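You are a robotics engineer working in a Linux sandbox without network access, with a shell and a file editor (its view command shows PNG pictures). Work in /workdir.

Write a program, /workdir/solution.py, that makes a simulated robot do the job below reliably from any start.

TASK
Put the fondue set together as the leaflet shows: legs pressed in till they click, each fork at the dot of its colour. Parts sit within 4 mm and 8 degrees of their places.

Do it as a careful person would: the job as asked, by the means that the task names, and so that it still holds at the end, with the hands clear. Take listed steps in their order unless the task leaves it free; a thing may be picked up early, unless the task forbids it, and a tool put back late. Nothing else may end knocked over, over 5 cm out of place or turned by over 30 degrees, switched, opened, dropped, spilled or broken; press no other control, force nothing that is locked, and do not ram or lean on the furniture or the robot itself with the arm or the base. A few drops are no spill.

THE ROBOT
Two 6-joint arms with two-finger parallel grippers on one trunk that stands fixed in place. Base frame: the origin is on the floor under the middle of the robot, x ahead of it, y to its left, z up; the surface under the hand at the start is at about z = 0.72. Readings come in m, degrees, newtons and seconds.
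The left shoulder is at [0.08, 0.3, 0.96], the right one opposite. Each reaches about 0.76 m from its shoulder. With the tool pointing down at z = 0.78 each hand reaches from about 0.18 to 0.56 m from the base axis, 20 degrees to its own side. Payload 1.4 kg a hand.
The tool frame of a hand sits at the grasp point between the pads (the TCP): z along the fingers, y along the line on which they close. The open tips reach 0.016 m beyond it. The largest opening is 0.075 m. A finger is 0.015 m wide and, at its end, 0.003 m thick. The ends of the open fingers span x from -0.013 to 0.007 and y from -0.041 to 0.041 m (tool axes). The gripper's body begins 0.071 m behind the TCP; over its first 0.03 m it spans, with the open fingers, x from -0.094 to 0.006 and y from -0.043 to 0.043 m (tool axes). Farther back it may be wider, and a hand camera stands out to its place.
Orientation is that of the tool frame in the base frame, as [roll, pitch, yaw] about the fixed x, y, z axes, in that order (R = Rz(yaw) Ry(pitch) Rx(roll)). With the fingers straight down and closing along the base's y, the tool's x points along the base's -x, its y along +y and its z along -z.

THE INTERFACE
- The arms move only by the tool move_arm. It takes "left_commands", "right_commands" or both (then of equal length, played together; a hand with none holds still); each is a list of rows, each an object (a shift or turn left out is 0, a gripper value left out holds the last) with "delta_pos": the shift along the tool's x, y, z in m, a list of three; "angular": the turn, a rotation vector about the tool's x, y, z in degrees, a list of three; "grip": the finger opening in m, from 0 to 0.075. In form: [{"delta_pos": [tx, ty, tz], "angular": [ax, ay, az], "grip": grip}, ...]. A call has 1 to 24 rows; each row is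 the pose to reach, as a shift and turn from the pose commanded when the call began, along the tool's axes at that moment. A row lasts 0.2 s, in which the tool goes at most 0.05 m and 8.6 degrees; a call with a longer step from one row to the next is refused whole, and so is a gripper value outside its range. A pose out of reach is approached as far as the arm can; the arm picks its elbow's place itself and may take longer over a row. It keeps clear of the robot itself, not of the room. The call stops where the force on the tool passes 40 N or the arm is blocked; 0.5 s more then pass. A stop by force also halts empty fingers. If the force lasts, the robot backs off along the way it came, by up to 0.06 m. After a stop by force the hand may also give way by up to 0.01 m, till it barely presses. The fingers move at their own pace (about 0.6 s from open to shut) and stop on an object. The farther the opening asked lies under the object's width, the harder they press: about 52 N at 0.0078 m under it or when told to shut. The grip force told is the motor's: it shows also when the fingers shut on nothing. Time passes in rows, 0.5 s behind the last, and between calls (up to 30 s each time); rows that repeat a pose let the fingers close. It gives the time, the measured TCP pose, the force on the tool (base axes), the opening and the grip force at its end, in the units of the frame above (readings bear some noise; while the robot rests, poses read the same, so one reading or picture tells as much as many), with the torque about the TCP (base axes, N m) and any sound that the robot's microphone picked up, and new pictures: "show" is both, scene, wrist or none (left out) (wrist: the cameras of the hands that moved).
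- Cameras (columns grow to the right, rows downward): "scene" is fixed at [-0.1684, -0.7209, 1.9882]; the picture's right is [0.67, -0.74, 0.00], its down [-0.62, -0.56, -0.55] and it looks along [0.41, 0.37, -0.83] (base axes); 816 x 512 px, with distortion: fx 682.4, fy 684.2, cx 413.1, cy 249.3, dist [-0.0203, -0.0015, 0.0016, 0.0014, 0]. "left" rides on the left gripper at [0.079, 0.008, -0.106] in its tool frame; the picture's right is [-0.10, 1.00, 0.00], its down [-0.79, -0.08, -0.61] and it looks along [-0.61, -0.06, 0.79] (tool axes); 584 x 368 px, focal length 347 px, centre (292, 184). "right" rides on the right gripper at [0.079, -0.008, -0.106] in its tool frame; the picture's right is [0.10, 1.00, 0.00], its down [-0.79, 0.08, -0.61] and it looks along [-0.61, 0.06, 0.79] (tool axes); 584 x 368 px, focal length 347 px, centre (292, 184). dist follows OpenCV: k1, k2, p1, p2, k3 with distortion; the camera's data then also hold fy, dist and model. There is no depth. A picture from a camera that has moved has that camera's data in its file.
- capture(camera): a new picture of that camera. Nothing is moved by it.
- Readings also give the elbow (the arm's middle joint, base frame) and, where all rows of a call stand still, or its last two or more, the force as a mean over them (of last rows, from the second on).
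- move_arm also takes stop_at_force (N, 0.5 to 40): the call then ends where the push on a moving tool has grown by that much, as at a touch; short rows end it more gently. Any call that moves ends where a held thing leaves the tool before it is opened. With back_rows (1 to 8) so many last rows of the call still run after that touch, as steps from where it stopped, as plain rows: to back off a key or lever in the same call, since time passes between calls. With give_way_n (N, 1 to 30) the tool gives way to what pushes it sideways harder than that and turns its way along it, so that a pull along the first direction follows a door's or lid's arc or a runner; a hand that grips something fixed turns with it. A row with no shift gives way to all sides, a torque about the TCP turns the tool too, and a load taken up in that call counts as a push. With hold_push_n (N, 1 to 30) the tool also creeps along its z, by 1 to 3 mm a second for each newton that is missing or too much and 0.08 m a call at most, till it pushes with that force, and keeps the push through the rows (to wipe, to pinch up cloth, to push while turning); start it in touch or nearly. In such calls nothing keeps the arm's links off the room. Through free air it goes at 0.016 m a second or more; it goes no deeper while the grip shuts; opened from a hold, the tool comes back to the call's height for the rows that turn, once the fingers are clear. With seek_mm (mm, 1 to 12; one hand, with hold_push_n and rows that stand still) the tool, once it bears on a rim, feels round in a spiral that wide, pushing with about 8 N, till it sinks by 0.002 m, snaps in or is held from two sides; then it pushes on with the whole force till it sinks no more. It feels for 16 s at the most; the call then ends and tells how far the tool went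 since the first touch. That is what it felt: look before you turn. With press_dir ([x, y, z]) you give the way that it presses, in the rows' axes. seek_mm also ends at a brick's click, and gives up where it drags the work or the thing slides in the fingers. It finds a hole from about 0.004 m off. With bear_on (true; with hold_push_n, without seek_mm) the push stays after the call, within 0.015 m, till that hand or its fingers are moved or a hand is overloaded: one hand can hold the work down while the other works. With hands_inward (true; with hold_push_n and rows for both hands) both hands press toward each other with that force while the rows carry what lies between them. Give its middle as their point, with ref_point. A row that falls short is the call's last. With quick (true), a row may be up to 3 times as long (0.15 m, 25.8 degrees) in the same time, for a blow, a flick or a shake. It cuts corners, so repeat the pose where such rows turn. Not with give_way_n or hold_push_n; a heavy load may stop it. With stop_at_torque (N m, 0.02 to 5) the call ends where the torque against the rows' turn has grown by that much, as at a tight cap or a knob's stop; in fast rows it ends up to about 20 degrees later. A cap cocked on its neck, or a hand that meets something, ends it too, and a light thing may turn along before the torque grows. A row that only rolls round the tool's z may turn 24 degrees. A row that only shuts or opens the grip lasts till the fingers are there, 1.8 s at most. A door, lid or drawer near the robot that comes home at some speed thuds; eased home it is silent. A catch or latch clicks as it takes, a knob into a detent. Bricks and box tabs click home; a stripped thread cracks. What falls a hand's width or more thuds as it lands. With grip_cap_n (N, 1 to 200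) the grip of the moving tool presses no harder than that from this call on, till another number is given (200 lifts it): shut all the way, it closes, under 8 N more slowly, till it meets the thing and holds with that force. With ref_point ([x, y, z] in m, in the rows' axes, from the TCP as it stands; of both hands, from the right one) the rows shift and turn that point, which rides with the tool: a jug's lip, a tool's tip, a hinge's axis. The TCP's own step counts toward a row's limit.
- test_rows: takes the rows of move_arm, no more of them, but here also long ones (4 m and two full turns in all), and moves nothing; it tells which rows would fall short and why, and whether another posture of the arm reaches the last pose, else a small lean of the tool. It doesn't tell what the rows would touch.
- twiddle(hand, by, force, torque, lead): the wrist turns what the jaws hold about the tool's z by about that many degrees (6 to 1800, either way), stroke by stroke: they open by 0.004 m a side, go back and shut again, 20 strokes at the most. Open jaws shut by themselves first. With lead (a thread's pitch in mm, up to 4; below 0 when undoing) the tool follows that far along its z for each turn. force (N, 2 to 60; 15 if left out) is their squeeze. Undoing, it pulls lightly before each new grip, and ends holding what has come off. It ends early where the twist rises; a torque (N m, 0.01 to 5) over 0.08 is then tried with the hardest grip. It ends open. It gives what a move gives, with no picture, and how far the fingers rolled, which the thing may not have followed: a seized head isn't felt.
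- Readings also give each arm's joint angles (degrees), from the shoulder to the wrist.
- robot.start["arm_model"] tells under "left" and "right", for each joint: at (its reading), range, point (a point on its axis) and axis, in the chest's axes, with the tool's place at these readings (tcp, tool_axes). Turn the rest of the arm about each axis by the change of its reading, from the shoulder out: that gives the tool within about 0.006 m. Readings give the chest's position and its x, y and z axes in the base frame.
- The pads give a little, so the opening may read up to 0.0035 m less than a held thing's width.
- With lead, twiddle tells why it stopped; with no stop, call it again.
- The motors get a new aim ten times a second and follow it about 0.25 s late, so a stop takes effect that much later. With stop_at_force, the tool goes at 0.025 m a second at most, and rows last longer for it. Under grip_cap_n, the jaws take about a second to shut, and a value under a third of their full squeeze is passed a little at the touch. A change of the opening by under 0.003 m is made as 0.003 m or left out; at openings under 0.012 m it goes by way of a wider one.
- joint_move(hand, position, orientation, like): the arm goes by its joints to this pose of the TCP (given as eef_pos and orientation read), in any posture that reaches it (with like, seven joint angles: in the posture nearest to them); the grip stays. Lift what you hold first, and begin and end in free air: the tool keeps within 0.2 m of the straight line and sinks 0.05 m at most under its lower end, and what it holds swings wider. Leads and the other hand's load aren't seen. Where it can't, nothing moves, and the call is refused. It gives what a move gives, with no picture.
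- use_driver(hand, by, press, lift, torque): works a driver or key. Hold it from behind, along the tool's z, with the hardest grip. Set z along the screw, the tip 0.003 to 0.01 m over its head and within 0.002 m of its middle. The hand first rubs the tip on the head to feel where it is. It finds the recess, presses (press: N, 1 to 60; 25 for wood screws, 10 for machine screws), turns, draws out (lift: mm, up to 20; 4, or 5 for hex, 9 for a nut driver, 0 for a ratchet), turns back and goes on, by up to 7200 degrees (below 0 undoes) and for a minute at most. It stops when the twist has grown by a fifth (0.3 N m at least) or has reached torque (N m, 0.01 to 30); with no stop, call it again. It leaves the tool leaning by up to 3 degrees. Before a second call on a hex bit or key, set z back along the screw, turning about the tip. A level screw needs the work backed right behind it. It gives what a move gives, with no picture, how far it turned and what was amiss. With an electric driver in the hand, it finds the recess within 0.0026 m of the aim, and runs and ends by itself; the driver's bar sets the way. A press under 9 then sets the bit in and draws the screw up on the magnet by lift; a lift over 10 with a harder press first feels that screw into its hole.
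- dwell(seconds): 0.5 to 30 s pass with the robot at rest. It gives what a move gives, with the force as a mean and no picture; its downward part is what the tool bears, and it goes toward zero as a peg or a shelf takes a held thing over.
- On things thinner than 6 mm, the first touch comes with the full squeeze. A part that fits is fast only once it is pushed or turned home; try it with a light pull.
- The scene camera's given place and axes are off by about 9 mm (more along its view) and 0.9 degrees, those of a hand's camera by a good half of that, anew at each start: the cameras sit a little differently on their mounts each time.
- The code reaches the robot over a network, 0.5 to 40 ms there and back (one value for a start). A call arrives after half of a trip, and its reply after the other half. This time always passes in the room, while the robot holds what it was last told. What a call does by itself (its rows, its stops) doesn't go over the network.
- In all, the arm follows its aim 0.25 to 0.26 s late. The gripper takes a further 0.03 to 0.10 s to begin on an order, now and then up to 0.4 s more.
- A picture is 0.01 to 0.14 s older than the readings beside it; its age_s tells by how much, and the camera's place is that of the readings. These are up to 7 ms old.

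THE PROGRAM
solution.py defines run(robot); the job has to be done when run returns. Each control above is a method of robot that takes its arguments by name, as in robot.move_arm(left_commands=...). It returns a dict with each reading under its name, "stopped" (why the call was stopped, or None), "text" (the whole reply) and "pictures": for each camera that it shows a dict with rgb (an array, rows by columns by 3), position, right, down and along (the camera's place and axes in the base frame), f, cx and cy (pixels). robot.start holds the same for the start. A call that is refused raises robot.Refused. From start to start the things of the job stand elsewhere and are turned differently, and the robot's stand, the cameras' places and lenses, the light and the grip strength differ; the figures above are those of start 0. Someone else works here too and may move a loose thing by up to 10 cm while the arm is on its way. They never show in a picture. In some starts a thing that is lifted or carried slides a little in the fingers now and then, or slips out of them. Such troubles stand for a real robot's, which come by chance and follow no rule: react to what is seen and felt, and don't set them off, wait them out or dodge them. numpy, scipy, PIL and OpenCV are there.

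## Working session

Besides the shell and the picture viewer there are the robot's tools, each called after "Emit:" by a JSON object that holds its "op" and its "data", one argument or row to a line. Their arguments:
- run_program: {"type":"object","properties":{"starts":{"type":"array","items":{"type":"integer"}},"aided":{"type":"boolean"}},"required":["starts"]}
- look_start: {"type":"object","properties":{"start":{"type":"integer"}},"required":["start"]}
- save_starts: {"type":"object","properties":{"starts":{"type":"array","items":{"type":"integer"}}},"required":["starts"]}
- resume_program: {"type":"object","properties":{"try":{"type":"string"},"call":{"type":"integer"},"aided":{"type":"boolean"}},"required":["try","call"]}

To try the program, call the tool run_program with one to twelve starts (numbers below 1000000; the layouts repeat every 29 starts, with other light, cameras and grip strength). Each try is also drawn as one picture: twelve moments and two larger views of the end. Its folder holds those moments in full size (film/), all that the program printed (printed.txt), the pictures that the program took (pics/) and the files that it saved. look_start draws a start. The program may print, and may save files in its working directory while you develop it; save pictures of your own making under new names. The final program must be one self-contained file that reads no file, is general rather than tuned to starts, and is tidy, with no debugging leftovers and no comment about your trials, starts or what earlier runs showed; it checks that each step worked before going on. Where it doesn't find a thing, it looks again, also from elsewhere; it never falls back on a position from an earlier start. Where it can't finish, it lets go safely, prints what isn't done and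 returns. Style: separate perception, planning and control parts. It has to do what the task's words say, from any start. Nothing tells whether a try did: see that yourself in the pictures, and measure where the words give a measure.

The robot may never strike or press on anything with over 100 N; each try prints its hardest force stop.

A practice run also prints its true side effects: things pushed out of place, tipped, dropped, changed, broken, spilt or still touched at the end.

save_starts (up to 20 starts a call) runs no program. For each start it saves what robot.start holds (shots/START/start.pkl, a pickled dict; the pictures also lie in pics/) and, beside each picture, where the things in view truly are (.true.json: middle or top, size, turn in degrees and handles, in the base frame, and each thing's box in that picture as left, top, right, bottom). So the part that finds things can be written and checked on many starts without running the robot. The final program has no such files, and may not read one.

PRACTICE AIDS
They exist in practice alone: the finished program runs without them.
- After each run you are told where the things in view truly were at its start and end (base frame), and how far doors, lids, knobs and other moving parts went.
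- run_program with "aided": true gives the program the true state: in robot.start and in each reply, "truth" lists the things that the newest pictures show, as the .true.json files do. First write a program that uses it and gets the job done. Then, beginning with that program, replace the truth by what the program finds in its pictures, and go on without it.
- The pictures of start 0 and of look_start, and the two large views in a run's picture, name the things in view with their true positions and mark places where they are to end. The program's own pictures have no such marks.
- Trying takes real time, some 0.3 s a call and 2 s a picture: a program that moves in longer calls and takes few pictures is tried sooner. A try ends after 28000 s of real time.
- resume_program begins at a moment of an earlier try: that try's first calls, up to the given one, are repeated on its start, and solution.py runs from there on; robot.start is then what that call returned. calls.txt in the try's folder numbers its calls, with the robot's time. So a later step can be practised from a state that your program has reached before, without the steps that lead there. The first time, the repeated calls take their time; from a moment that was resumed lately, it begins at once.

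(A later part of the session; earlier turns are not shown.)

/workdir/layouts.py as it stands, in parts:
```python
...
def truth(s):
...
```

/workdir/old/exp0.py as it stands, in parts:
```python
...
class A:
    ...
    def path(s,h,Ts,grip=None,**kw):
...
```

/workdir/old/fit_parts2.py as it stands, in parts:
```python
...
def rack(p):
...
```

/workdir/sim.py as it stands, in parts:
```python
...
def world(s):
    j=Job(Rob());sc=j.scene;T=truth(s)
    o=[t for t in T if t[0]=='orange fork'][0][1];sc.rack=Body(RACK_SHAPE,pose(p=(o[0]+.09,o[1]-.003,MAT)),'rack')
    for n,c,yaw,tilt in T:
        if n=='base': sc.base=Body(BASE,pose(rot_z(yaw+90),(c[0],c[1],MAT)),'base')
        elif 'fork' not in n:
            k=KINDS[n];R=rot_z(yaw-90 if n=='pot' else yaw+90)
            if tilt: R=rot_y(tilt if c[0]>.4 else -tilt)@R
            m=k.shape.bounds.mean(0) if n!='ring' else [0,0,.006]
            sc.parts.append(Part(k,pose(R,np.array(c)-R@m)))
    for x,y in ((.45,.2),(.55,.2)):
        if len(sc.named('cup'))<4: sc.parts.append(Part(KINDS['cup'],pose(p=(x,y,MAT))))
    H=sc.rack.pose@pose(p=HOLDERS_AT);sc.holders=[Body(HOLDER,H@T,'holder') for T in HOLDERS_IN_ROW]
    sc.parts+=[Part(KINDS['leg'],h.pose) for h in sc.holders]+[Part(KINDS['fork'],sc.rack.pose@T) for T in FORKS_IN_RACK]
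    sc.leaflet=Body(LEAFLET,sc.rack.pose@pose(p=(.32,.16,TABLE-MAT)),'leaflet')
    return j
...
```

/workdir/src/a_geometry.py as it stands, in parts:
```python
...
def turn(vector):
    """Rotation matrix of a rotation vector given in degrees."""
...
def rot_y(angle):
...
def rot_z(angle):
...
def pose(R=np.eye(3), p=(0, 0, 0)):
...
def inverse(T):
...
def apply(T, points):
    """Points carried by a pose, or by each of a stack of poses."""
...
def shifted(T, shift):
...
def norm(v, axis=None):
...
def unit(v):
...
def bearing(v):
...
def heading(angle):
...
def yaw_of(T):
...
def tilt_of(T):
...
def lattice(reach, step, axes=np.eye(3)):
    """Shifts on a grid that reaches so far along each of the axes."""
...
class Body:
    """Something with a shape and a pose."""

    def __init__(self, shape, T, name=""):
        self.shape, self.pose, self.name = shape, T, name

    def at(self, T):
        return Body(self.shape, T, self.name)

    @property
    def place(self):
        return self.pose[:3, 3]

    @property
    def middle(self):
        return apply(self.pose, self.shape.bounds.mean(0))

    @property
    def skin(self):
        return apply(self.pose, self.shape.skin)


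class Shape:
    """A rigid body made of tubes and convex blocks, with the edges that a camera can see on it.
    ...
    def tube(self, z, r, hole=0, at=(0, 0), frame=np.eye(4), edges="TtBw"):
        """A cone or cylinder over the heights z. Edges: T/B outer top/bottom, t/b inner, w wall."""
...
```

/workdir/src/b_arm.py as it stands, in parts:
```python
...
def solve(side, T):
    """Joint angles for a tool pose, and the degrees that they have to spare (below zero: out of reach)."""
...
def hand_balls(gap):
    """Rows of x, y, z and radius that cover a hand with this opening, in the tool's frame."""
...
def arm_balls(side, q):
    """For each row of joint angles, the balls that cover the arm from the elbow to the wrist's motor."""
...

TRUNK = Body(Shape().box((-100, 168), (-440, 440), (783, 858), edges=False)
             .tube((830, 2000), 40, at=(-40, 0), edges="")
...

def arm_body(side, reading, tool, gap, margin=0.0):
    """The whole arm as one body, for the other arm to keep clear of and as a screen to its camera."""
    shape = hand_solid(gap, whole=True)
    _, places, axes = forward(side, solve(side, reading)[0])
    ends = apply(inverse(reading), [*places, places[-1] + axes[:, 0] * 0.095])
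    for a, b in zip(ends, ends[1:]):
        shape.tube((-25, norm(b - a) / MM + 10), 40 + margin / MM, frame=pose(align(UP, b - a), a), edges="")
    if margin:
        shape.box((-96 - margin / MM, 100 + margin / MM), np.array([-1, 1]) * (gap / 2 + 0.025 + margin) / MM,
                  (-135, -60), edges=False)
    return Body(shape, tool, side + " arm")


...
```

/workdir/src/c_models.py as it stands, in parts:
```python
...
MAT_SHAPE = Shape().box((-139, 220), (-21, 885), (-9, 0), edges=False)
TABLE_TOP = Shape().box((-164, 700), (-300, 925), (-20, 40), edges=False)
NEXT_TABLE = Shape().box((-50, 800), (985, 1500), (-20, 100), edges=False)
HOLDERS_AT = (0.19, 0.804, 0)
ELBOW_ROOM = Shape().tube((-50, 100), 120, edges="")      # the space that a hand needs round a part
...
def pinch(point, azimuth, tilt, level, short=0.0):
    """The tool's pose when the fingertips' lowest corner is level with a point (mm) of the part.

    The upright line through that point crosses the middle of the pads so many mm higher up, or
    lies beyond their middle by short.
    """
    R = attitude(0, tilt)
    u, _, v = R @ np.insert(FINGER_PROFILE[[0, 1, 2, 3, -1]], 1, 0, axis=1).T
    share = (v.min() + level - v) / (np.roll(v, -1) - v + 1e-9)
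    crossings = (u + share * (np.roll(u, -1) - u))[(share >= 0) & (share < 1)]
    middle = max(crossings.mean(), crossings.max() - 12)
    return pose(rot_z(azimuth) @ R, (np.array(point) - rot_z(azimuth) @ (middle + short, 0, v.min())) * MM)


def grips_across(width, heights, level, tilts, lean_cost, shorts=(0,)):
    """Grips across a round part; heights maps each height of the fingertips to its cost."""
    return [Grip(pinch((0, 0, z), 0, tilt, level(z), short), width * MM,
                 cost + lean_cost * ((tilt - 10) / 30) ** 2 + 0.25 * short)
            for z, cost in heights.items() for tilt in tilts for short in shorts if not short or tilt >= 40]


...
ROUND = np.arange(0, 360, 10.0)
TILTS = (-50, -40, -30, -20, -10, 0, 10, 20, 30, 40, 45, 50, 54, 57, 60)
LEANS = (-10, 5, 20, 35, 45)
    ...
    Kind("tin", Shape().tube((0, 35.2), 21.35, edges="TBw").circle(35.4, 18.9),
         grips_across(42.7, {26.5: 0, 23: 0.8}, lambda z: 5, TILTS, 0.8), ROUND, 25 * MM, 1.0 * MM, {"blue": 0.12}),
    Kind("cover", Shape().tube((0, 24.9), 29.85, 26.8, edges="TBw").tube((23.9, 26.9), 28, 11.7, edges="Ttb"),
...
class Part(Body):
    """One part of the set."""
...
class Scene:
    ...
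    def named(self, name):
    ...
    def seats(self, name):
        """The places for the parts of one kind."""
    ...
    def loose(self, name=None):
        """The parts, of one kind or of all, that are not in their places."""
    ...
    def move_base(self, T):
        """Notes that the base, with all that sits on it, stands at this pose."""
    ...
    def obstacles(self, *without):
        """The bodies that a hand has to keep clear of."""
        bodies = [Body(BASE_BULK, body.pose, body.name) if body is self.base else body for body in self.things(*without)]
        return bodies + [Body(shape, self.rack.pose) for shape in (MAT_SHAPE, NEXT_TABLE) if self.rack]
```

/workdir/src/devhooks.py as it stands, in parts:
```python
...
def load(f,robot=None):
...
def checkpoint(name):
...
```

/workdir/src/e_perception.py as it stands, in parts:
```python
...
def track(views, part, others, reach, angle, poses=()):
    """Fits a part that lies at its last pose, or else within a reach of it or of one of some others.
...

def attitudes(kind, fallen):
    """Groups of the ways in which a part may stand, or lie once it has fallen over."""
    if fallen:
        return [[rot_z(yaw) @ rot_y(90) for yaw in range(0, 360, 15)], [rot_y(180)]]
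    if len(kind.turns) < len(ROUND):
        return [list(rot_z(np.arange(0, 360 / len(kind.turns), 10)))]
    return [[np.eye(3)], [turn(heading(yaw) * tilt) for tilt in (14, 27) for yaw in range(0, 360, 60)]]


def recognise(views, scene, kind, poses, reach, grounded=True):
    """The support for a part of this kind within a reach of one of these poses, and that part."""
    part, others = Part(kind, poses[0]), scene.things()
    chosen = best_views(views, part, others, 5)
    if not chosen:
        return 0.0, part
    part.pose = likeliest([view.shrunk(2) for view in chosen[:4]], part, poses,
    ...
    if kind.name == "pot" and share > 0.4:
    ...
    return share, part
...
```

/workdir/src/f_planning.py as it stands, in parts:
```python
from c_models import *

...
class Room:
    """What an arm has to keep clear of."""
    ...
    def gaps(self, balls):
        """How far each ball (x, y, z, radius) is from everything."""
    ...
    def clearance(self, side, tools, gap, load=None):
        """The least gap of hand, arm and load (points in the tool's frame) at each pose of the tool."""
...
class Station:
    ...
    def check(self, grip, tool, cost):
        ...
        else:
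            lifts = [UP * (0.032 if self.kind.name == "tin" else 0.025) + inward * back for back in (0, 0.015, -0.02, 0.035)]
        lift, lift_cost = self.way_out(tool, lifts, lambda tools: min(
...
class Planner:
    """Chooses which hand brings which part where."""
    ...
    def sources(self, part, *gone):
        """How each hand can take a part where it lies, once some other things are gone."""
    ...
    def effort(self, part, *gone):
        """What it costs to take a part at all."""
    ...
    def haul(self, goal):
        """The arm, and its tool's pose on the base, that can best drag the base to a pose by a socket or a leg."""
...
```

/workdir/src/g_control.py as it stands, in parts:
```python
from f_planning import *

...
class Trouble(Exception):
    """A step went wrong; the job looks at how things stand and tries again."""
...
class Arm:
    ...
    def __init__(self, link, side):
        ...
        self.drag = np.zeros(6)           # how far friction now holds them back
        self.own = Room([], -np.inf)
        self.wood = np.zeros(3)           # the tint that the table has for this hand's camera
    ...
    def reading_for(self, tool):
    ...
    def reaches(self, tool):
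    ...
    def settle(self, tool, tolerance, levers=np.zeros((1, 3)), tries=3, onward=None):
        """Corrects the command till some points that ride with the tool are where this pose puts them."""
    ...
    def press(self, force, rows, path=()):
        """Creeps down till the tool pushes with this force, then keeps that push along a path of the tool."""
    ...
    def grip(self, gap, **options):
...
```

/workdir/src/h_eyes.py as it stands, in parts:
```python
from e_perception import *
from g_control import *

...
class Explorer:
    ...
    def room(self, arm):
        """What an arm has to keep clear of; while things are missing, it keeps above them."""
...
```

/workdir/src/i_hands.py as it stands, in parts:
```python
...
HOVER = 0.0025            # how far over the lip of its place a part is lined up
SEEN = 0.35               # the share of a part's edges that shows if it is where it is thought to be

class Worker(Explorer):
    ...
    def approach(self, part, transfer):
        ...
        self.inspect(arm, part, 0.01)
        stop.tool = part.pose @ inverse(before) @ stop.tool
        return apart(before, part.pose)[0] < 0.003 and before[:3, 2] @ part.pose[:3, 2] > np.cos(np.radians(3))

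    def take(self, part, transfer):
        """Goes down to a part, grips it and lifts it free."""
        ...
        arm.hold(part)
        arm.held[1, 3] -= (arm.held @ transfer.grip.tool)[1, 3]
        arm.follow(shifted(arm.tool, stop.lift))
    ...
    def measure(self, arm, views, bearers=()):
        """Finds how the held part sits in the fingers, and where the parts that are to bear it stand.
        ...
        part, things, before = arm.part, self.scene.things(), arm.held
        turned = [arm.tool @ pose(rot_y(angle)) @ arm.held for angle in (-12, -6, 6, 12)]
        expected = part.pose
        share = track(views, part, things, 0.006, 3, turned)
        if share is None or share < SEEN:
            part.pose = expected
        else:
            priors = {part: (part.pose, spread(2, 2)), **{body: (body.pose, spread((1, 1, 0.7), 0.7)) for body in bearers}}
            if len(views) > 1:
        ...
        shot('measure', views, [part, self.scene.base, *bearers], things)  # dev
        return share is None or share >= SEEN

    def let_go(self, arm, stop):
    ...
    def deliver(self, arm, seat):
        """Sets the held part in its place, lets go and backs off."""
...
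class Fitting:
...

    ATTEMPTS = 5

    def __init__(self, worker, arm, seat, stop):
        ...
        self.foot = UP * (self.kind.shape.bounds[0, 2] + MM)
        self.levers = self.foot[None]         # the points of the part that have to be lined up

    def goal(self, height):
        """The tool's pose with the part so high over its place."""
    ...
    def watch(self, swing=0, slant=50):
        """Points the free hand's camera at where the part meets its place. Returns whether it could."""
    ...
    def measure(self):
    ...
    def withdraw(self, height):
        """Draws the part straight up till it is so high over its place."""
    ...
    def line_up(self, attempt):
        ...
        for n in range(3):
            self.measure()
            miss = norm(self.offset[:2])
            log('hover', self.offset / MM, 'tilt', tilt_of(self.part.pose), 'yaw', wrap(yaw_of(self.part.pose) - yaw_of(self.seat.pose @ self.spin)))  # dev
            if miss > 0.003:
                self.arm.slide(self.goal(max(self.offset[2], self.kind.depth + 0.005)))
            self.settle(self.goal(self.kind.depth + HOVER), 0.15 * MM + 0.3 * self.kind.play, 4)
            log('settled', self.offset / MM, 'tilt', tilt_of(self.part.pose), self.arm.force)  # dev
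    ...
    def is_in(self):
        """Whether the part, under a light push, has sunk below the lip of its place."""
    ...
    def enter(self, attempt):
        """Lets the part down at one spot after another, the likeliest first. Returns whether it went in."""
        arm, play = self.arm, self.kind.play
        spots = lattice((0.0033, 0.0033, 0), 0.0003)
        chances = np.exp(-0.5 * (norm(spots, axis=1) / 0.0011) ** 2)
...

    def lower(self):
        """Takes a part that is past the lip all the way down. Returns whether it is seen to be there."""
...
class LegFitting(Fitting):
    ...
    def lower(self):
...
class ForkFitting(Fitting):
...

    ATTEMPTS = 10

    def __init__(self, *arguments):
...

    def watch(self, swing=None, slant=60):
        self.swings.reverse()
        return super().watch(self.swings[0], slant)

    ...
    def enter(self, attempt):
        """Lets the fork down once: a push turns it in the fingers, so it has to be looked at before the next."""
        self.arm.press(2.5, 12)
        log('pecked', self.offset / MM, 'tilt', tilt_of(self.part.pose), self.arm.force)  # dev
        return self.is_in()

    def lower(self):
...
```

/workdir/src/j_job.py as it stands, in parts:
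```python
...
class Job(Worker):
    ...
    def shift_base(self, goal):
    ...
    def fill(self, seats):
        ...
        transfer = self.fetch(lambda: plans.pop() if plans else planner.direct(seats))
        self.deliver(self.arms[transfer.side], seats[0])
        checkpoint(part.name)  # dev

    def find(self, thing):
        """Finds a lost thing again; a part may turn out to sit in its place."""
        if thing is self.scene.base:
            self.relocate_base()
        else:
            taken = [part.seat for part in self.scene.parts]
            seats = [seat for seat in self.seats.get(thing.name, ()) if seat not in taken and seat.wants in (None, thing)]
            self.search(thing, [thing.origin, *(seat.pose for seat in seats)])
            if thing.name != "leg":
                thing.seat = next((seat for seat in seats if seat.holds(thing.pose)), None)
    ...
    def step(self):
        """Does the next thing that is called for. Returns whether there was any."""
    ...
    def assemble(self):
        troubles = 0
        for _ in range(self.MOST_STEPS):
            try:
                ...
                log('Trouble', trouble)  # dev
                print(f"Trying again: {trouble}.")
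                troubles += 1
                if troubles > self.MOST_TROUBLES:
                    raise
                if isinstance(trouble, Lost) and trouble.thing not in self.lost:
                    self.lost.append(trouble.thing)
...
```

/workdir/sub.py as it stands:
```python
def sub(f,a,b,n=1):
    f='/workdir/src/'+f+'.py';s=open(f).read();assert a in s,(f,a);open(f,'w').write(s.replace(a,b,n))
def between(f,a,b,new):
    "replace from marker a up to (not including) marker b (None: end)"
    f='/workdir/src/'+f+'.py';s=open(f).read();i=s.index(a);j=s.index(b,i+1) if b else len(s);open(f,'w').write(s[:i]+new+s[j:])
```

View /workdir/v/a.png

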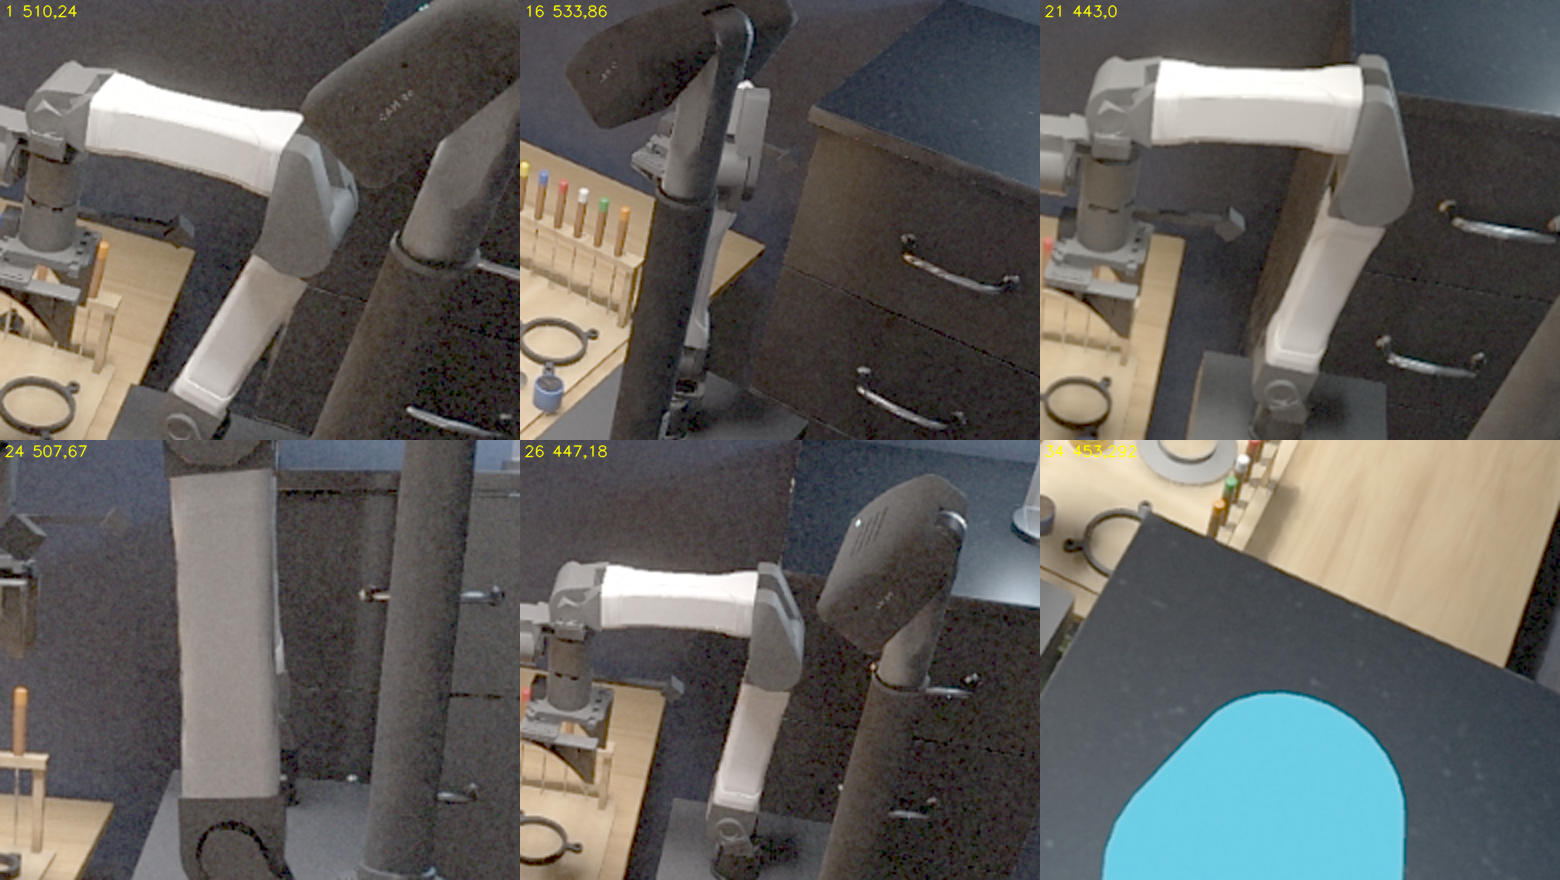

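```bash
cd /workdir; python3 - <<'EOF'
import numpy as np,json,glob
from layouts import truth
def ray(s,u,v):
    j=json.load(open(glob.glob(f'shots/{s}/pics/*scene.json')[0]));o=[t for t in truth(s) if t[0]=='orange fork'][0][1]
    d=np.array(j['along'])+np.array(j['right'])*(u-j['cx'])/j['f']+np.array(j['down'])*(v-j['cy'])/j['fy']
    return np.array(j['position'])-[o[0]+.09,o[1]-.003,0],d/np.linalg.norm(d)
R=[ray(16,678,140),ray(34,507,328.5)]
A=sum(np.eye(3)-np.outer(d,d) for p,d in R);b=sum((np.eye(3)-np.outer(d,d))@p for p,d in R);X=np.linalg.solve(A,b);print(X,[np.linalg.norm(np.cross(X-p,d)) for p,d in R])
for s,u,v in ((21,443+(1560-1040)/2,112/2),(21,443+(1354-1040)/2,10),(24,507+140,67+16),(26,447+(797-520)/2,18+5),(26,447+250,18+80),(16,533+(945-520)/2,86)):
    p,d=ray(s,u,v);print(s,(p+d*(X[2]-p[2])/d[2]).round(3))
# table's right end
for s,u,v in ((16,533+(765-520)/2,86+123),(21,443+(1185-1040)/2,119),(1,510+97,24+125),(26,447+(665-520)/2,18+124)):
    p,d=ray(s,u,v);print('table',s,(p+d*(.72-p[2])/d[2]).round(3))
EOF
```

```text
[-0.34053643  0.00666526  1.19149502] [np.float64(0.010011454331194885), np.float64(0.010011454331195171)]
21 [-0.533 -0.042  1.191]
21 [-0.307 -0.224  1.191]
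24 [-0.35  -0.65   1.191]
26 [-0.273 -0.322  1.191]
26 [-0.588  0.015  1.191]
16 [-0.355 -0.384  1.191]
table 16 [-0.219 -0.343  0.72 ]
table 21 [-0.151 -0.397  0.72 ]
table 1 [-0.171 -0.33   0.72 ]
table 26 [-0.124 -0.331  0.72 ]
```

```bash
cd /workdir; cat > /tmp/e.py <<'EOF'
import sys; sys.path.insert(0,'/workdir')
from sub import *
sub('i_hands','(arm.held @ transfer.grip.tool)[1, 3]','(arm.held @ hold)[1, 3]')
# room furniture
sub('c_models','HOLDERS_AT =','''RIGHT_SIDE = (Shape().box((-900, -290), (-500, 25), (-729, 500), edges=False)
              .box((-900, 900), (-500, -310), (-729, 900), edges=False))      # the chest of drawers and the wall
RACK_FROM_BASE = np.array([-0.04, -0.43, 0])                                  # roughly
HOLDERS_AT =''')
sub('c_models','''        return bodies + [Body(shape, self.rack.pose) for shape in (MAT_SHAPE, NEXT_TABLE) if self.rack]''',
'''        if self.rack:
            return bodies + [Body(shape, self.rack.pose) for shape in (MAT_SHAPE, NEXT_TABLE, RIGHT_SIDE)]
        return bodies + [Body(RIGHT_SIDE, pose(p=base.place + RACK_FROM_BASE)) for base in bodies]''')
sub('c_models','TABLE_TOP = Shape().box((-164, 700), (-300, 925)','TABLE_TOP = Shape().box((-164, 700), (-290, 925)')
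between('e_perception','def attitudes(','def recognise(','''def attitudes(kind, fallen):
    """Groups of the ways in which a part may stand, or lie once it has fallen over."""
    turns = list(rot_z([0] if len(kind.turns) == len(ROUND) else np.arange(0, 360 / len(kind.turns), 10)))
    if not fallen:
        tilts = (14, 27) if len(turns) == 1 else (12,)
        return [turns, [turn(heading(yaw) * tilt) @ R for tilt in tilts for yaw in range(0, 360, 60) for R in turns]]
    on_side, upside_down = [rot_z(yaw) @ rot_y(90) for yaw in range(0, 360, 15)], [R @ rot_y(180) for R in turns]
    return [on_side] if kind.is_rod else [upside_down] if kind.shape.radius > 0.06 else [on_side, upside_down]


''')
# measure
sub('i_hands','''        turned = [arm.tool @ pose(rot_y(angle)) @ arm.held for angle in (-12, -6, 6, 12)]
        expected = part.pose
        share = track(views, part, things, 0.006, 3, turned)
        if share is None or share < SEEN:
            part.pose = expected
        else:
''','''        for reach, angles, needed in ((0.006, (-12, -6, 6, 12), SEEN), (0.014, range(-48, 49, 8), LIKELY)):
            part.pose = arm.tool @ arm.held
            share = track(views, part, things, reach, 3, [arm.tool @ pose(rot_y(angle)) @ arm.held for angle in angles])
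            if share is None or share > needed:
                break
        is_seen = share is not None and share > needed
        if not is_seen:
            part.pose = arm.tool @ arm.held
        else:
''')
sub('i_hands','return share is None or share >= SEEN\n','return is_seen or share is None\n')
sub('i_hands','''            self.measure()
            miss = norm(self.offset[:2])
''','''            if not (self.measure() or self.watch(30 * (-1) ** attempt) and self.measure()):
                raise Trouble(f"the {self.part.name} is not to be seen in the fingers")
            miss = norm(self.offset[:2] - self.spot[:2])
''')
sub('i_hands','''            self.settle(self.goal(self.kind.depth + HOVER), 0.15 * MM''','''            self.settle(self.hover(), 0.15 * MM''')
sub('i_hands','''    @property
    def offset(self):''','''    def hover(self):
        """The tool's pose with the part just over the lip of its place, at the spot that is to be tried next."""
        return shifted(self.goal(self.kind.depth + HOVER), self.spot)

    def rule_out(self, offset):
        """Notes that the part did not go in at this offset, and picks the likeliest spot that is left."""
        play = self.kind.play
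        self.chances *= 1 - 0.85 * np.exp(-(norm(SPOTS[:, :2] - offset[:2], axis=1) / play) ** 4)
        fits = np.exp(-norm(SPOTS[:, None] - SPOTS, axis=2) ** 2 / (play ** 2 + (0.7 * MM) ** 2))
        self.spot = SPOTS[(fits @ self.chances).argmax()]

    @property
    def offset(self):''')
sub('i_hands','''that have to be lined up
''','''that have to be lined up
        self.spot, self.chances = np.zeros(3), np.exp(-0.5 * (norm(SPOTS, axis=1) / 0.0012) ** 2)
''')
sub('i_hands','SEEN = 0.35 ','SPOTS = lattice((0.0036, 0.0036, 0), 0.0003)      # where its place may truly be, from where the cameras put it\nSEEN = 0.35 ')
between('i_hands','''        arm, play = self.arm, self.kind.play
        spots =''','    def lower(self):','''        for n in range(2 + attempt):
            if n:
                self.withdraw(self.kind.depth + HOVER + MM)
                self.settle(self.hover(), 0.7 * MM, 2)
            self.arm.press(4, 8)
            log('pecked', self.offset / MM, 'tilt', tilt_of(self.part.pose), self.arm.force)  # dev
            if self.is_in():
                return True
            self.rule_out(self.offset)
        return False

''')
sub('i_hands','''        self.arm.press(2.5, 12)
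        log('pecked', self.offset / MM, 'tilt', tilt_of(self.part.pose), self.arm.force)  # dev
        return self.is_in()
''','''        offset = self.offset
        self.arm.press(2.5, 8)
        log('pecked', self.offset / MM, 'tilt', tilt_of(self.part.pose), self.arm.force)  # dev
        if not self.is_in():
            self.rule_out(offset)
        return self.is_in()
''')
sub('i_hands','    ATTEMPTS = 10\n','    ATTEMPTS = 14\n')
sub('i_hands','    ATTEMPTS = 5\n','    ATTEMPTS = 6\n')
sub('i_hands','''    def watch(self, swing=None, slant=60):
        self.swings.reverse()
        return super().watch(self.swings[0], slant)''','''    def watch(self, swing=0, slant=60):
        self.swings.reverse()
        return super().watch(swing + self.swings[0], slant)''')
# siblings in the rack / holders follow
sub('i_hands','''        stop.tool = part.pose @ inverse(before) @ stop.tool
''','''        stop.tool = part.pose @ inverse(before) @ stop.tool
        if part.stuck and part.origin is part.first:
            pass
''')
sub('i_hands','''        if part.stuck and part.origin is part.first:
            pass
''','')
# job
sub('j_job','''        self.deliver(self.arms[transfer.side], seats[0])
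        checkpoint(part.name)  # dev
''','''        self.deliver(self.arms[transfer.side], seats[0])
        checkpoint(part.name)  # dev
        if norm(self.dragged) > 0.03:
            self.push_base_back()

    def push_base_back(self):
        """Slides the base back to about where it stood, as far as there is room."""
        for rest in (0.005, 0.02, 0.03):
            goal = shifted(self.scene.base.pose, unit(self.dragged) * rest - self.dragged)
            if self.planner.haul(goal):
                return self.shift_base(goal)
''')
sub('j_job','''        troubles = 0
        for _''','''        troubles = []
        for _''')
sub('j_job','''                print(f"Trying again: {trouble}.")
                troubles += 1
                if troubles > self.MOST_TROUBLES:
                    raise
''','''                troubles.append((str(trouble), len(self.scene.loose())))
                if len(troubles) > self.MOST_TROUBLES or troubles.count(troubles[-1]) > (4 if isinstance(trouble, Lost) else 2):
                    raise
                print(f"Trying again: {trouble}.")
''')
EOF
python3 /tmp/e.py; cat > diag.py <<'EOF'
from sim import *
from collections import Counter
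def why(st,grip,tool):
    side=st.arm.side;g=min(grip.width+.011,OPEN)
    bad=[b.name or 'fix' for b in st.room.bodies if Room([b],-9).bodies and min(Room.gaps(type('R',(),dict(floor=-9,bodies=[b],backs=[inverse(b.pose)],low=np.full((1,3),-9.),high=np.full((1,3),9.)))(),np.vstack([np.c_[apply(tool,hand_balls(g)[:,:3]),hand_balls(g)[:,3]],arm_balls(side,solve(side,tool)[0])])))<MM]
    if (apply(tool,hand_balls(g)[:,:3])[:,2]-hand_balls(g)[:,3]).min()<TABLE+MM: bad.append('floor')
    if not bad and not st.arm.reaches(tool): bad.append('reach')
    return ','.join(bad) or 'way'
if __name__=='__main__':
  for a in sys.argv[1:]:
    s,name=a.split(':');j=world(int(s));sc=j.scene;P=Planner(j.arms.values(),sc)
    part=min(sc.named(name),key=lambda p:p.place[0]);t=time.time();e=P.effort(part);print(a,part.place,round(tilt_of(part.pose)),'effort',e,f'{time.time()-t:.1f}s')
    if e>2:
      for st in P.sources(part):
        C=Counter(why(st,g,st.tools[i,k]) for i,g in enumerate(st.grips) for k in range(st.costs.shape[1]) if np.isfinite(st.costs[i,k]) and (i+k)%3==0)
        print('  ',st.arm.side,C.most_common(9))
EOF
python3 diag.py 0:cup 0:tin 1:tin 6:tin 3:snuffer 3:pot 12:cup 12:snuffer 11:tin 14:tin 18:tin 20:tin 21:snuffer 26:tin 27:snuffer
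```

```text
0:cup [0.201 0.043 0.728] 21 effort 1.2969711681306477 1.7s
0:tin [ 0.205 -0.213  0.729] 26 effort 1.6763462112329597 0.6s
1:tin [ 0.192 -0.345  0.726] 15 effort inf 0.5s
   left [('trunk', 28), ('trunk,floor', 8)]
   right [('trunk', 73), ('trunk,floor', 11), ('fix,trunk,floor', 8), ('base,trunk', 3), ('fix,trunk', 2), ('ring,trunk', 2), ('base,trunk,floor', 2), ('ring,trunk,floor', 1), ('base,fix,trunk', 1)]
6:tin [ 0.196 -0.243  0.726] 17 effort inf 0.8s
   left [('trunk', 78), ('trunk,floor', 17), ('base,snuffer,trunk', 2), ('base,trunk', 1)]
   right [('trunk', 74), ('trunk,floor', 16), ('base,snuffer,trunk', 2), ('reach', 1), ('fix,trunk', 1), ('base,trunk,floor', 1), ('snuffer', 1), ('base,fix,trunk', 1), ('base,fix,trunk,floor', 1)]
3:snuffer [ 0.25  -0.205  0.726] 33 effort 2.7933735856821347 1.2s
   left [('trunk', 99), ('trunk,floor', 48), ('base,trunk,floor', 1), ('reach', 1), ('base,fix,trunk', 1), ('base,trunk', 1)]
   right [('trunk', 56), ('trunk,floor', 33), ('fix,trunk,floor', 4), ('base,trunk,floor', 2), ('base,fix,trunk,floor', 2), ('way', 2), ('base,fix,trunk', 1), ('base,trunk', 1), ('fix,trunk', 1)]
3:pot [0.45  0.305 0.729] 0 effort inf 1.4s
   left [('way', 29), ('fix', 2)]
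   right []
12:cup [0.204 0.141 0.729] 25 effort 1.550245472999976 1.2s
12:snuffer [ 0.194 -0.225  0.722] 8 effort 0.5385831722078256 0.2s
11:tin [ 0.192 -0.222  0.726] 15 effort 1.801902660654266 0.6s
14:tin [ 0.253 -0.158  0.729] 25 effort 1.4497788481264442 1.3s
18:tin [ 0.246 -0.327  0.729] 26 effort 1.4545623826865983 0.2s
20:tin [ 0.252 -0.185  0.728] 22 effort 0.8366955105362108 0.3s
21:snuffer [ 0.245 -0.163  0.726] 32 effort 2.551409840163775 1.3s
   left [('trunk', 116), ('trunk,floor', 51), ('way', 2), ('fix,trunk', 2), ('base,trunk,floor', 1), ('reach', 1), ('base,trunk', 1)]
   right [('trunk', 91), ('trunk,floor', 39), ('base,fix,trunk,floor', 4), ('base,fix,trunk', 2), ('base,trunk', 2), ('way', 2), ('fix,trunk,floor', 2), ('tin,trunk', 2), ('base,trunk,floor', 1)]
26:tin [ 0.251 -0.107  0.728] 22 effort 0.8415154687758203 0.3s
27:snuffer [ 0.194 -0.372  0.722] 8 effort 0.5592790740477028 0.1s
```

```bash
cd /workdir; cat > d2.py <<'EOF'
from sim import *
for s in (1,6):
    j=world(s);sc=j.scene;part=sc.named('tin')[0];a=j.arms['right'];R=[]
    room=Room([b for b in sc.obstacles(part)]);tr=Room([],-9)
    for z in (29,26.5):
     for tilt in range(-60,61,5):
      for az in range(0,360,10):
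        T=part.pose@pose(rot_z(az))@pinch((0,0,z),0,tilt,5);rd=a.reading_for(T);q,sl=solve('right',rd)
        if sl>0:
            hb=hand_balls(.054);B=np.vstack([np.c_[apply(T,hb[:,:3]),hb[:,3]],arm_balls('right',solve('right',T)[0])]);g=room.gaps(B);k=g.argmin()
            R.append((round(g.min()*1000,1),round(tr.clearance('right',rd[None],.05)[0]*1000,1),z,tilt,round(bearing(T[:3,2])),round(180-tilt_of(T)),round(float(sl),1),(apply(inverse(T),B[k,:3])*1000).round().tolist(),q.round().tolist()))
    print(s,(rd[:3,3]-T[:3,3])*1000)
    for r in sorted(R,key=lambda r:-min(r[:2]))[:7]: print('  ',r)
j=world(3);sc=j.scene;part=sc.named('pot')[0];print(yaw_of(part.pose),[ (h.place*1000).round() for h in sc.holders])
P=Planner(j.arms.values(),sc);print(P.effort(part,*sc.named('leg')),P.effort(part,*sc.named('leg'),*sc.named('cup')))
EOF
python3 d2.py; grep -rh "out of reach" runs/*/raw.txt runs/*/printed.txt 2>/dev/null | grep -o "out of reach[^;]*" | sed 's/[0-9.]\+/N/g' | sort | uniq -c | head; grep -rh "row" runs/*/printed.txt | grep -i "robot\|itself\|own" | sed 's/[0-9.]\+/N/g' | cut -c1-200| sort | uniq -c | sort -rn | head -5
```

```text
1 [-2.858  1.053  0.934]
   (np.float64(-0.9), np.float64(-2.9), 26.5, -50, 169, 35, 43.0, [8.0, -39.0, -28.0], [-15.0, 39.0, 132.0, 45.0, 93.0, -7.0])
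   (np.float64(-1.1), np.float64(-3.0), 26.5, -55, 170, 40, 38.1, [7.0, -27.0, -21.0], [-15.0, 44.0, 128.0, 50.0, 93.0, -7.0])
   (np.float64(-3.0), np.float64(-1.2), 26.5, -50, -177, 35, 41.9, [-96.0, 46.0, -46.0], [-9.0, 39.0, 133.0, 44.0, 97.0, -9.0])
   (np.float64(-1.5), np.float64(-3.2), 29, -50, -177, 35, 41.7, [7.0, 36.0, -21.0], [-9.0, 38.0, 133.0, 44.0, 97.0, -9.0])
   (np.float64(-1.4), np.float64(-3.3), 26.5, -60, 170, 45, 33.3, [7.0, -36.0, -21.0], [-14.0, 48.0, 124.0, 55.0, 94.0, -6.0])
   (np.float64(-1.5), np.float64(-3.5), 29, -50, 169, 35, 42.6, [8.0, -39.0, -28.0], [-15.0, 39.0, 132.0, 45.0, 93.0, -7.0])
   (np.float64(-2.1), np.float64(-4.0), 29, -60, 170, 45, 33.0, [7.0, -36.0, -21.0], [-14.0, 47.0, 124.0, 55.0, 94.0, -6.0])
6 [-1.851  1.124  1.245]
   (np.float64(2.2), np.float64(0.0), 26.5, -50, 177, 33, 41.8, [-96.0, 27.0, -53.0], [13.0, 38.0, 133.0, 42.0, 81.0, 12.0])
   (np.float64(-0.1), np.float64(0.2), 29, -55, 177, 38, 40.3, [-84.0, 16.0, -70.0], [13.0, 41.0, 129.0, 48.0, 80.0, 11.0])
   (np.float64(-0.3), np.float64(0.6), 26.5, -35, -165, 18, 33.6, [96.0, -16.0, -116.0], [20.0, 24.0, 141.0, 33.0, 88.0, 12.0])
   (np.float64(1.6), np.float64(-0.4), 26.5, -50, -169, 33, 43.4, [8.0, 39.0, -28.0], [19.0, 38.0, 132.0, 44.0, 86.0, 10.0])
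   (np.float64(-0.7), np.float64(-0.1), 26.5, -35, 158, 19, 30.0, [96.0, -16.0, -116.0], [9.0, 22.0, 145.0, 30.0, 80.0, 18.0])
   (np.float64(-0.9), np.float64(0.0), 29, -35, -165, 18, 33.5, [96.0, -16.0, -116.0], [20.0, 24.0, 142.0, 34.0, 88.0, 12.0])
   (np.float64(0.5), np.float64(-0.9), 26.5, -40, 177, 23, 33.6, [96.0, -16.0, -116.0], [14.0, 28.0, 141.0, 34.0, 83.0, 15.0])
91.0 [array([585., 214., 729.]), array([585., 264., 729.]), array([585., 314., 729.])]
inf inf
      2 out of reach, approached as far as the arm can: row N (row N: the arm would meet the robot's body
      2 right hand would fall short: row N, N, N, N (row N: the arm would meet the robot's body; short by N m and N degrees; no clear posture reaches the last pose from here)
      1 right hand would fall short: row N, N, N, N, N, N, N (row N: the arm would meet the robot's body; short by N m and N degrees; no clear posture reaches the last pose from here)
      1 STOP None ["right hand out of reach, approached as far as the arm can: row N (row N: the arm would meet the robot's body; short by N m and N degrees)"]
```

```bash
cd /workdir; cat > /tmp/e.py <<'EOF'
import sys; sys.path.insert(0,'/workdir')
from sub import *
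sub('c_models','(985, 1500)','(1025, 1500)')
sub('c_models','''    middle = max(crossings.mean(), crossings.max() - 12)
    return pose(rot_z(azimuth) @ R, (np.array(point) - rot_z(azimuth) @ (middle + short, 0, v.min())) * MM)''',
'''    middle = np.clip(crossings.mean(), *((crossings.max() - 12, np.inf) if tilt > 0 else (-np.inf, crossings.min() + 12)))
    return pose(rot_z(azimuth) @ R, (np.array(point) - rot_z(azimuth) @ (middle + short * np.sign(tilt), 0, v.min())) * MM)''')
sub('c_models','if not short or tilt >= 40]','if not short or abs(tilt) >= 40]')
sub('c_models','grips_across(42.7, {26.5: 0, 23: 0.8}, lambda z: 5, TILTS, 0.8)','grips_across(42.7, {26.5: 0, 23: 0.8, 15: 1}, lambda z: 5, TILTS, 0.4, (0, 7))')
sub('c_models','TILTS = (-50, -40,','TILTS = (-60, -50, -40,')
between('b_arm','TRUNK = Body(','def arm_body(','''def trunk(margin):
    """The robot's shoulder plate, mast and shoulders, grown by so many mm."""
    shape = Shape().box((-100, 161 + margin), (-433 - margin, 433 + margin), (790 - margin, 851 + margin), edges=False)
    for at, top, radius in (((-40, 0), 2000, 33), ((60, 300), 1003, 63), ((60, -300), 1003, 63)):
        shape.tube((830, top + margin), radius + margin, at=at, edges="")
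    return Body(shape, np.eye(4), "trunk")


TRUNK, KEEP_OUT = trunk(0), trunk(7)      # the robot refuses to take a hand, by its readings, into the latter


''')
sub('g_control','self.own = Room([], -np.inf)','self.own = Room([KEEP_OUT], -np.inf)')
sub('f_planning','for back in (0, 0.015, -0.02, 0.035)]','for back in (0, 0.015, -0.02, 0.035, -0.04)]')
EOF
python3 /tmp/e.py; python3 diag.py 0:cup 0:tin 1:tin 6:tin 3:snuffer 3:pot 12:cup 11:tin 21:snuffer
```

```text
0:cup [0.201 0.043 0.728] 21 effort 0.6418709413604128 0.9s
0:tin [ 0.205 -0.213  0.729] 26 effort 0.7715191160321372 0.3s
1:tin [ 0.192 -0.345  0.726] 15 effort 1.419943127543997 0.7s
6:tin [ 0.196 -0.243  0.726] 17 effort 1.4194368496376322 1.2s
3:snuffer [ 0.25  -0.205  0.726] 33 effort 1.9116157944614967 0.8s
3:pot [0.45  0.305 0.729] 0 effort 0.02250582220509383 0.0s
12:cup [0.204 0.141 0.729] 25 effort 0.8806336202063884 0.8s
11:tin [ 0.192 -0.222  0.726] 15 effort 1.0451850860316083 0.9s
21:snuffer [ 0.245 -0.163  0.726] 32 effort 1.4354686370623442 0.8s
```

```bash
cd /workdir; python3 - <<'EOF'
s=open('sim.py').read()
s=s.replace("    H=sc.rack","    if not sc.named('snuffer'): sc.parts.append(Part(KINDS['snuffer'],pose(p=(.28,-.27,MAT))))\n    H=sc.rack")
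s=s[:s.index("if __name__")]+'''if __name__=='__main__':
  for s in map(int,sys.argv[1:]):
    j=world(s);sc=j.scene;t=time.time();out=[]
    def fetch(plan):
        part,tr=plan()
        if not tr: raise Trouble('no way '+part.name)
        j.arms[tr.side].part=part;j.last=tr;return tr
    def set_down(arm,places): out.append(f'park {arm.part.name} {j.last.cost:.1f} {(places[0][:2,3]*1000).round()}');arm.part.pose=places[0];arm.part=None
    def deliver(arm,seat):
        if j.last.cost>2.2: out.append(f'{arm.part.name} {j.last.cost:.1f}')
        arm.part.pose,arm.part.seat=seat.pose,seat;arm.part=None
    def drag(arm,hold,goal): out.append(f'haul {((goal[:2,3]-sc.base.place[:2])*1000).round()}');sc.move_base(goal)
    def colours(seats):
        for seat,k in zip(seats,[2,4,1,5,0,3]): seat.wants=sc.named('fork')[k]
    j.fetch,j.set_down,j.deliver,j.drag_base,j.read_colours,j.check=fetch,set_down,deliver,drag,colours,lambda:setattr(j,'is_checked',True)
    import j_job;j_job.log=lambda *a:0
    try:
        for _ in range(40):
            if not j.step(): break
        else: out.append('LOOP')
    except Trouble as e: out.append(f'FAIL {e}')
    print(s,f'{time.time()-t:.0f}s',' | '.join(out),(j.dragged*1000).round(),flush=True)
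'''
open('sim.py','w').write(s)
EOF
(timeout 560 python3 sim.py 19 23 15 1 3 > /tmp/s1.txt 2>&1 &  timeout 560 python3 sim.py 24 28 14 16 26 > /tmp/s2.txt 2>&1; wait); cat /tmp/s1.txt /tmp/s2.txt
```

```text
19 72s haul [-60.   0.] | haul [55.  0.] | tin 3.3 | park pot 0.6 [468. 184.] [-5.  0.  0.]
23 36s FAIL no way cup [0. 0. 0.]
15 42s  [0. 0. 0.]
1 29s tin 3.6 [0. 0. 0.]
3 47s haul [-20.   0.] | cover 2.7 | snuffer 2.4 [-20.   0.   0.]
24 34s FAIL no way cup [0. 0. 0.]
28 62s haul [-100.    0.] | haul [95.  0.] | haul [-80.  60.] | haul [ 81. -57.] | haul [-40.  60.] | haul [ 41. -59.] [-3.  4.  0.]
14 31s burner 2.8 | tin 2.7 [0. 0. 0.]
16 51s  [0. 0. 0.]
26 98s haul [ 0. 30.] | haul [  0. -30.] | haul [ 0. 30.] | haul [  0. -30.] | haul [ 0. 30.] | haul [  0. -30.] | haul [ 0. 30.] | haul [  0. -30.] | haul [ 0. 30.] | haul [  0. -30.] | haul [ 0. 30.] | haul [  0. -30.] | haul [ 0. 30.] | haul [  0. -30.] | haul [ 0. 30.] | haul [  0. -30.] | haul [ 0. 30.] | haul [  0. -30.] | haul [ 0. 30.] | haul [  0. -30.] | haul [ 0. 30.] | haul [  0. -30.] | haul [ 0. 30.] | haul [  0. -30.] | haul [ 0. 30.] | haul [  0. -30.] | haul [ 0. 30.] | haul [  0. -30.] | haul [ 0. 30.] | haul [  0. -30.] | haul [ 0. 30.] | haul [  0. -30.] | haul [ 0. 30.] | haul [  0. -30.] | haul [ 0. 30.] | haul [  0. -30.] | haul [ 0. 30.] | haul [  0. -30.] | haul [ 0. 30.] | haul [  0. -30.] | LOOP [0. 0. 0.]
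```

```bash
cd /workdir; cat > d3.py <<'EOF'
from diag import *
for s,name,k in ((23,'cup',0),(24,'cup',0),(26,'cup',None)):
    j=world(s);sc=j.scene;P=j.planner
    cups=sc.named('cup');part=max(cups,key=lambda p:p.place[0]) if k==0 else min(cups,key=lambda p:tilt_of(p.pose)*-1)
    oth=[c for c in cups if c is not part]+sc.named('leg')
    print(s,part.place,P.effort(part),P.effort(part,*oth),P.effort(part,*oth,sc.base),P.effort(part,*oth,sc.base,*sc.holders))
    for st in P.sources(part,*oth):
        C=Counter((why(st,g,st.tools[i,k]),round(180-tilt_of(st.tools[i,k]))) for i,g in enumerate(st.grips) for k in range(st.costs.shape[1]) if np.isfinite(st.costs[i,k]))
        print('  ',st.arm.side,C.most_common(7))
j=world(26);sc=j.scene
for n in ('burner','tin'): print(n,j.planner.effort(sc.named(n)[0]))
EOF
python3 d3.py
```

```text
23 [0.779 0.167 0.72 ] inf inf inf 7.246122325058032
   left [(('holder,fix,floor', 60), 4), (('holder,fix', 60), 4), (('holder,fix', 57), 2), (('holder', 57), 2), (('fix', 60), 2), (('holder,holder,fix,floor', 60), 1), (('fix,floor', 60), 1)]
   right []
24 [0.738 0.013 0.72 ] inf inf inf inf
   left [(('base,fix', 60), 4), (('base,fix,floor', 60), 2)]
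   right []
26 [0.615 0.115 0.728] 0.689469362613577 0.689469362613577 0.689469362613577 0.689469362613577
   left [(('way', 38), 32), (('way', 35), 28), (('way', 31), 16), (('way', 30), 16), (('way', 41), 16), (('way', 33), 16), (('way', 36), 16)]
   right []
burner 4.320927443305116
tin 0.43930153688830553
```

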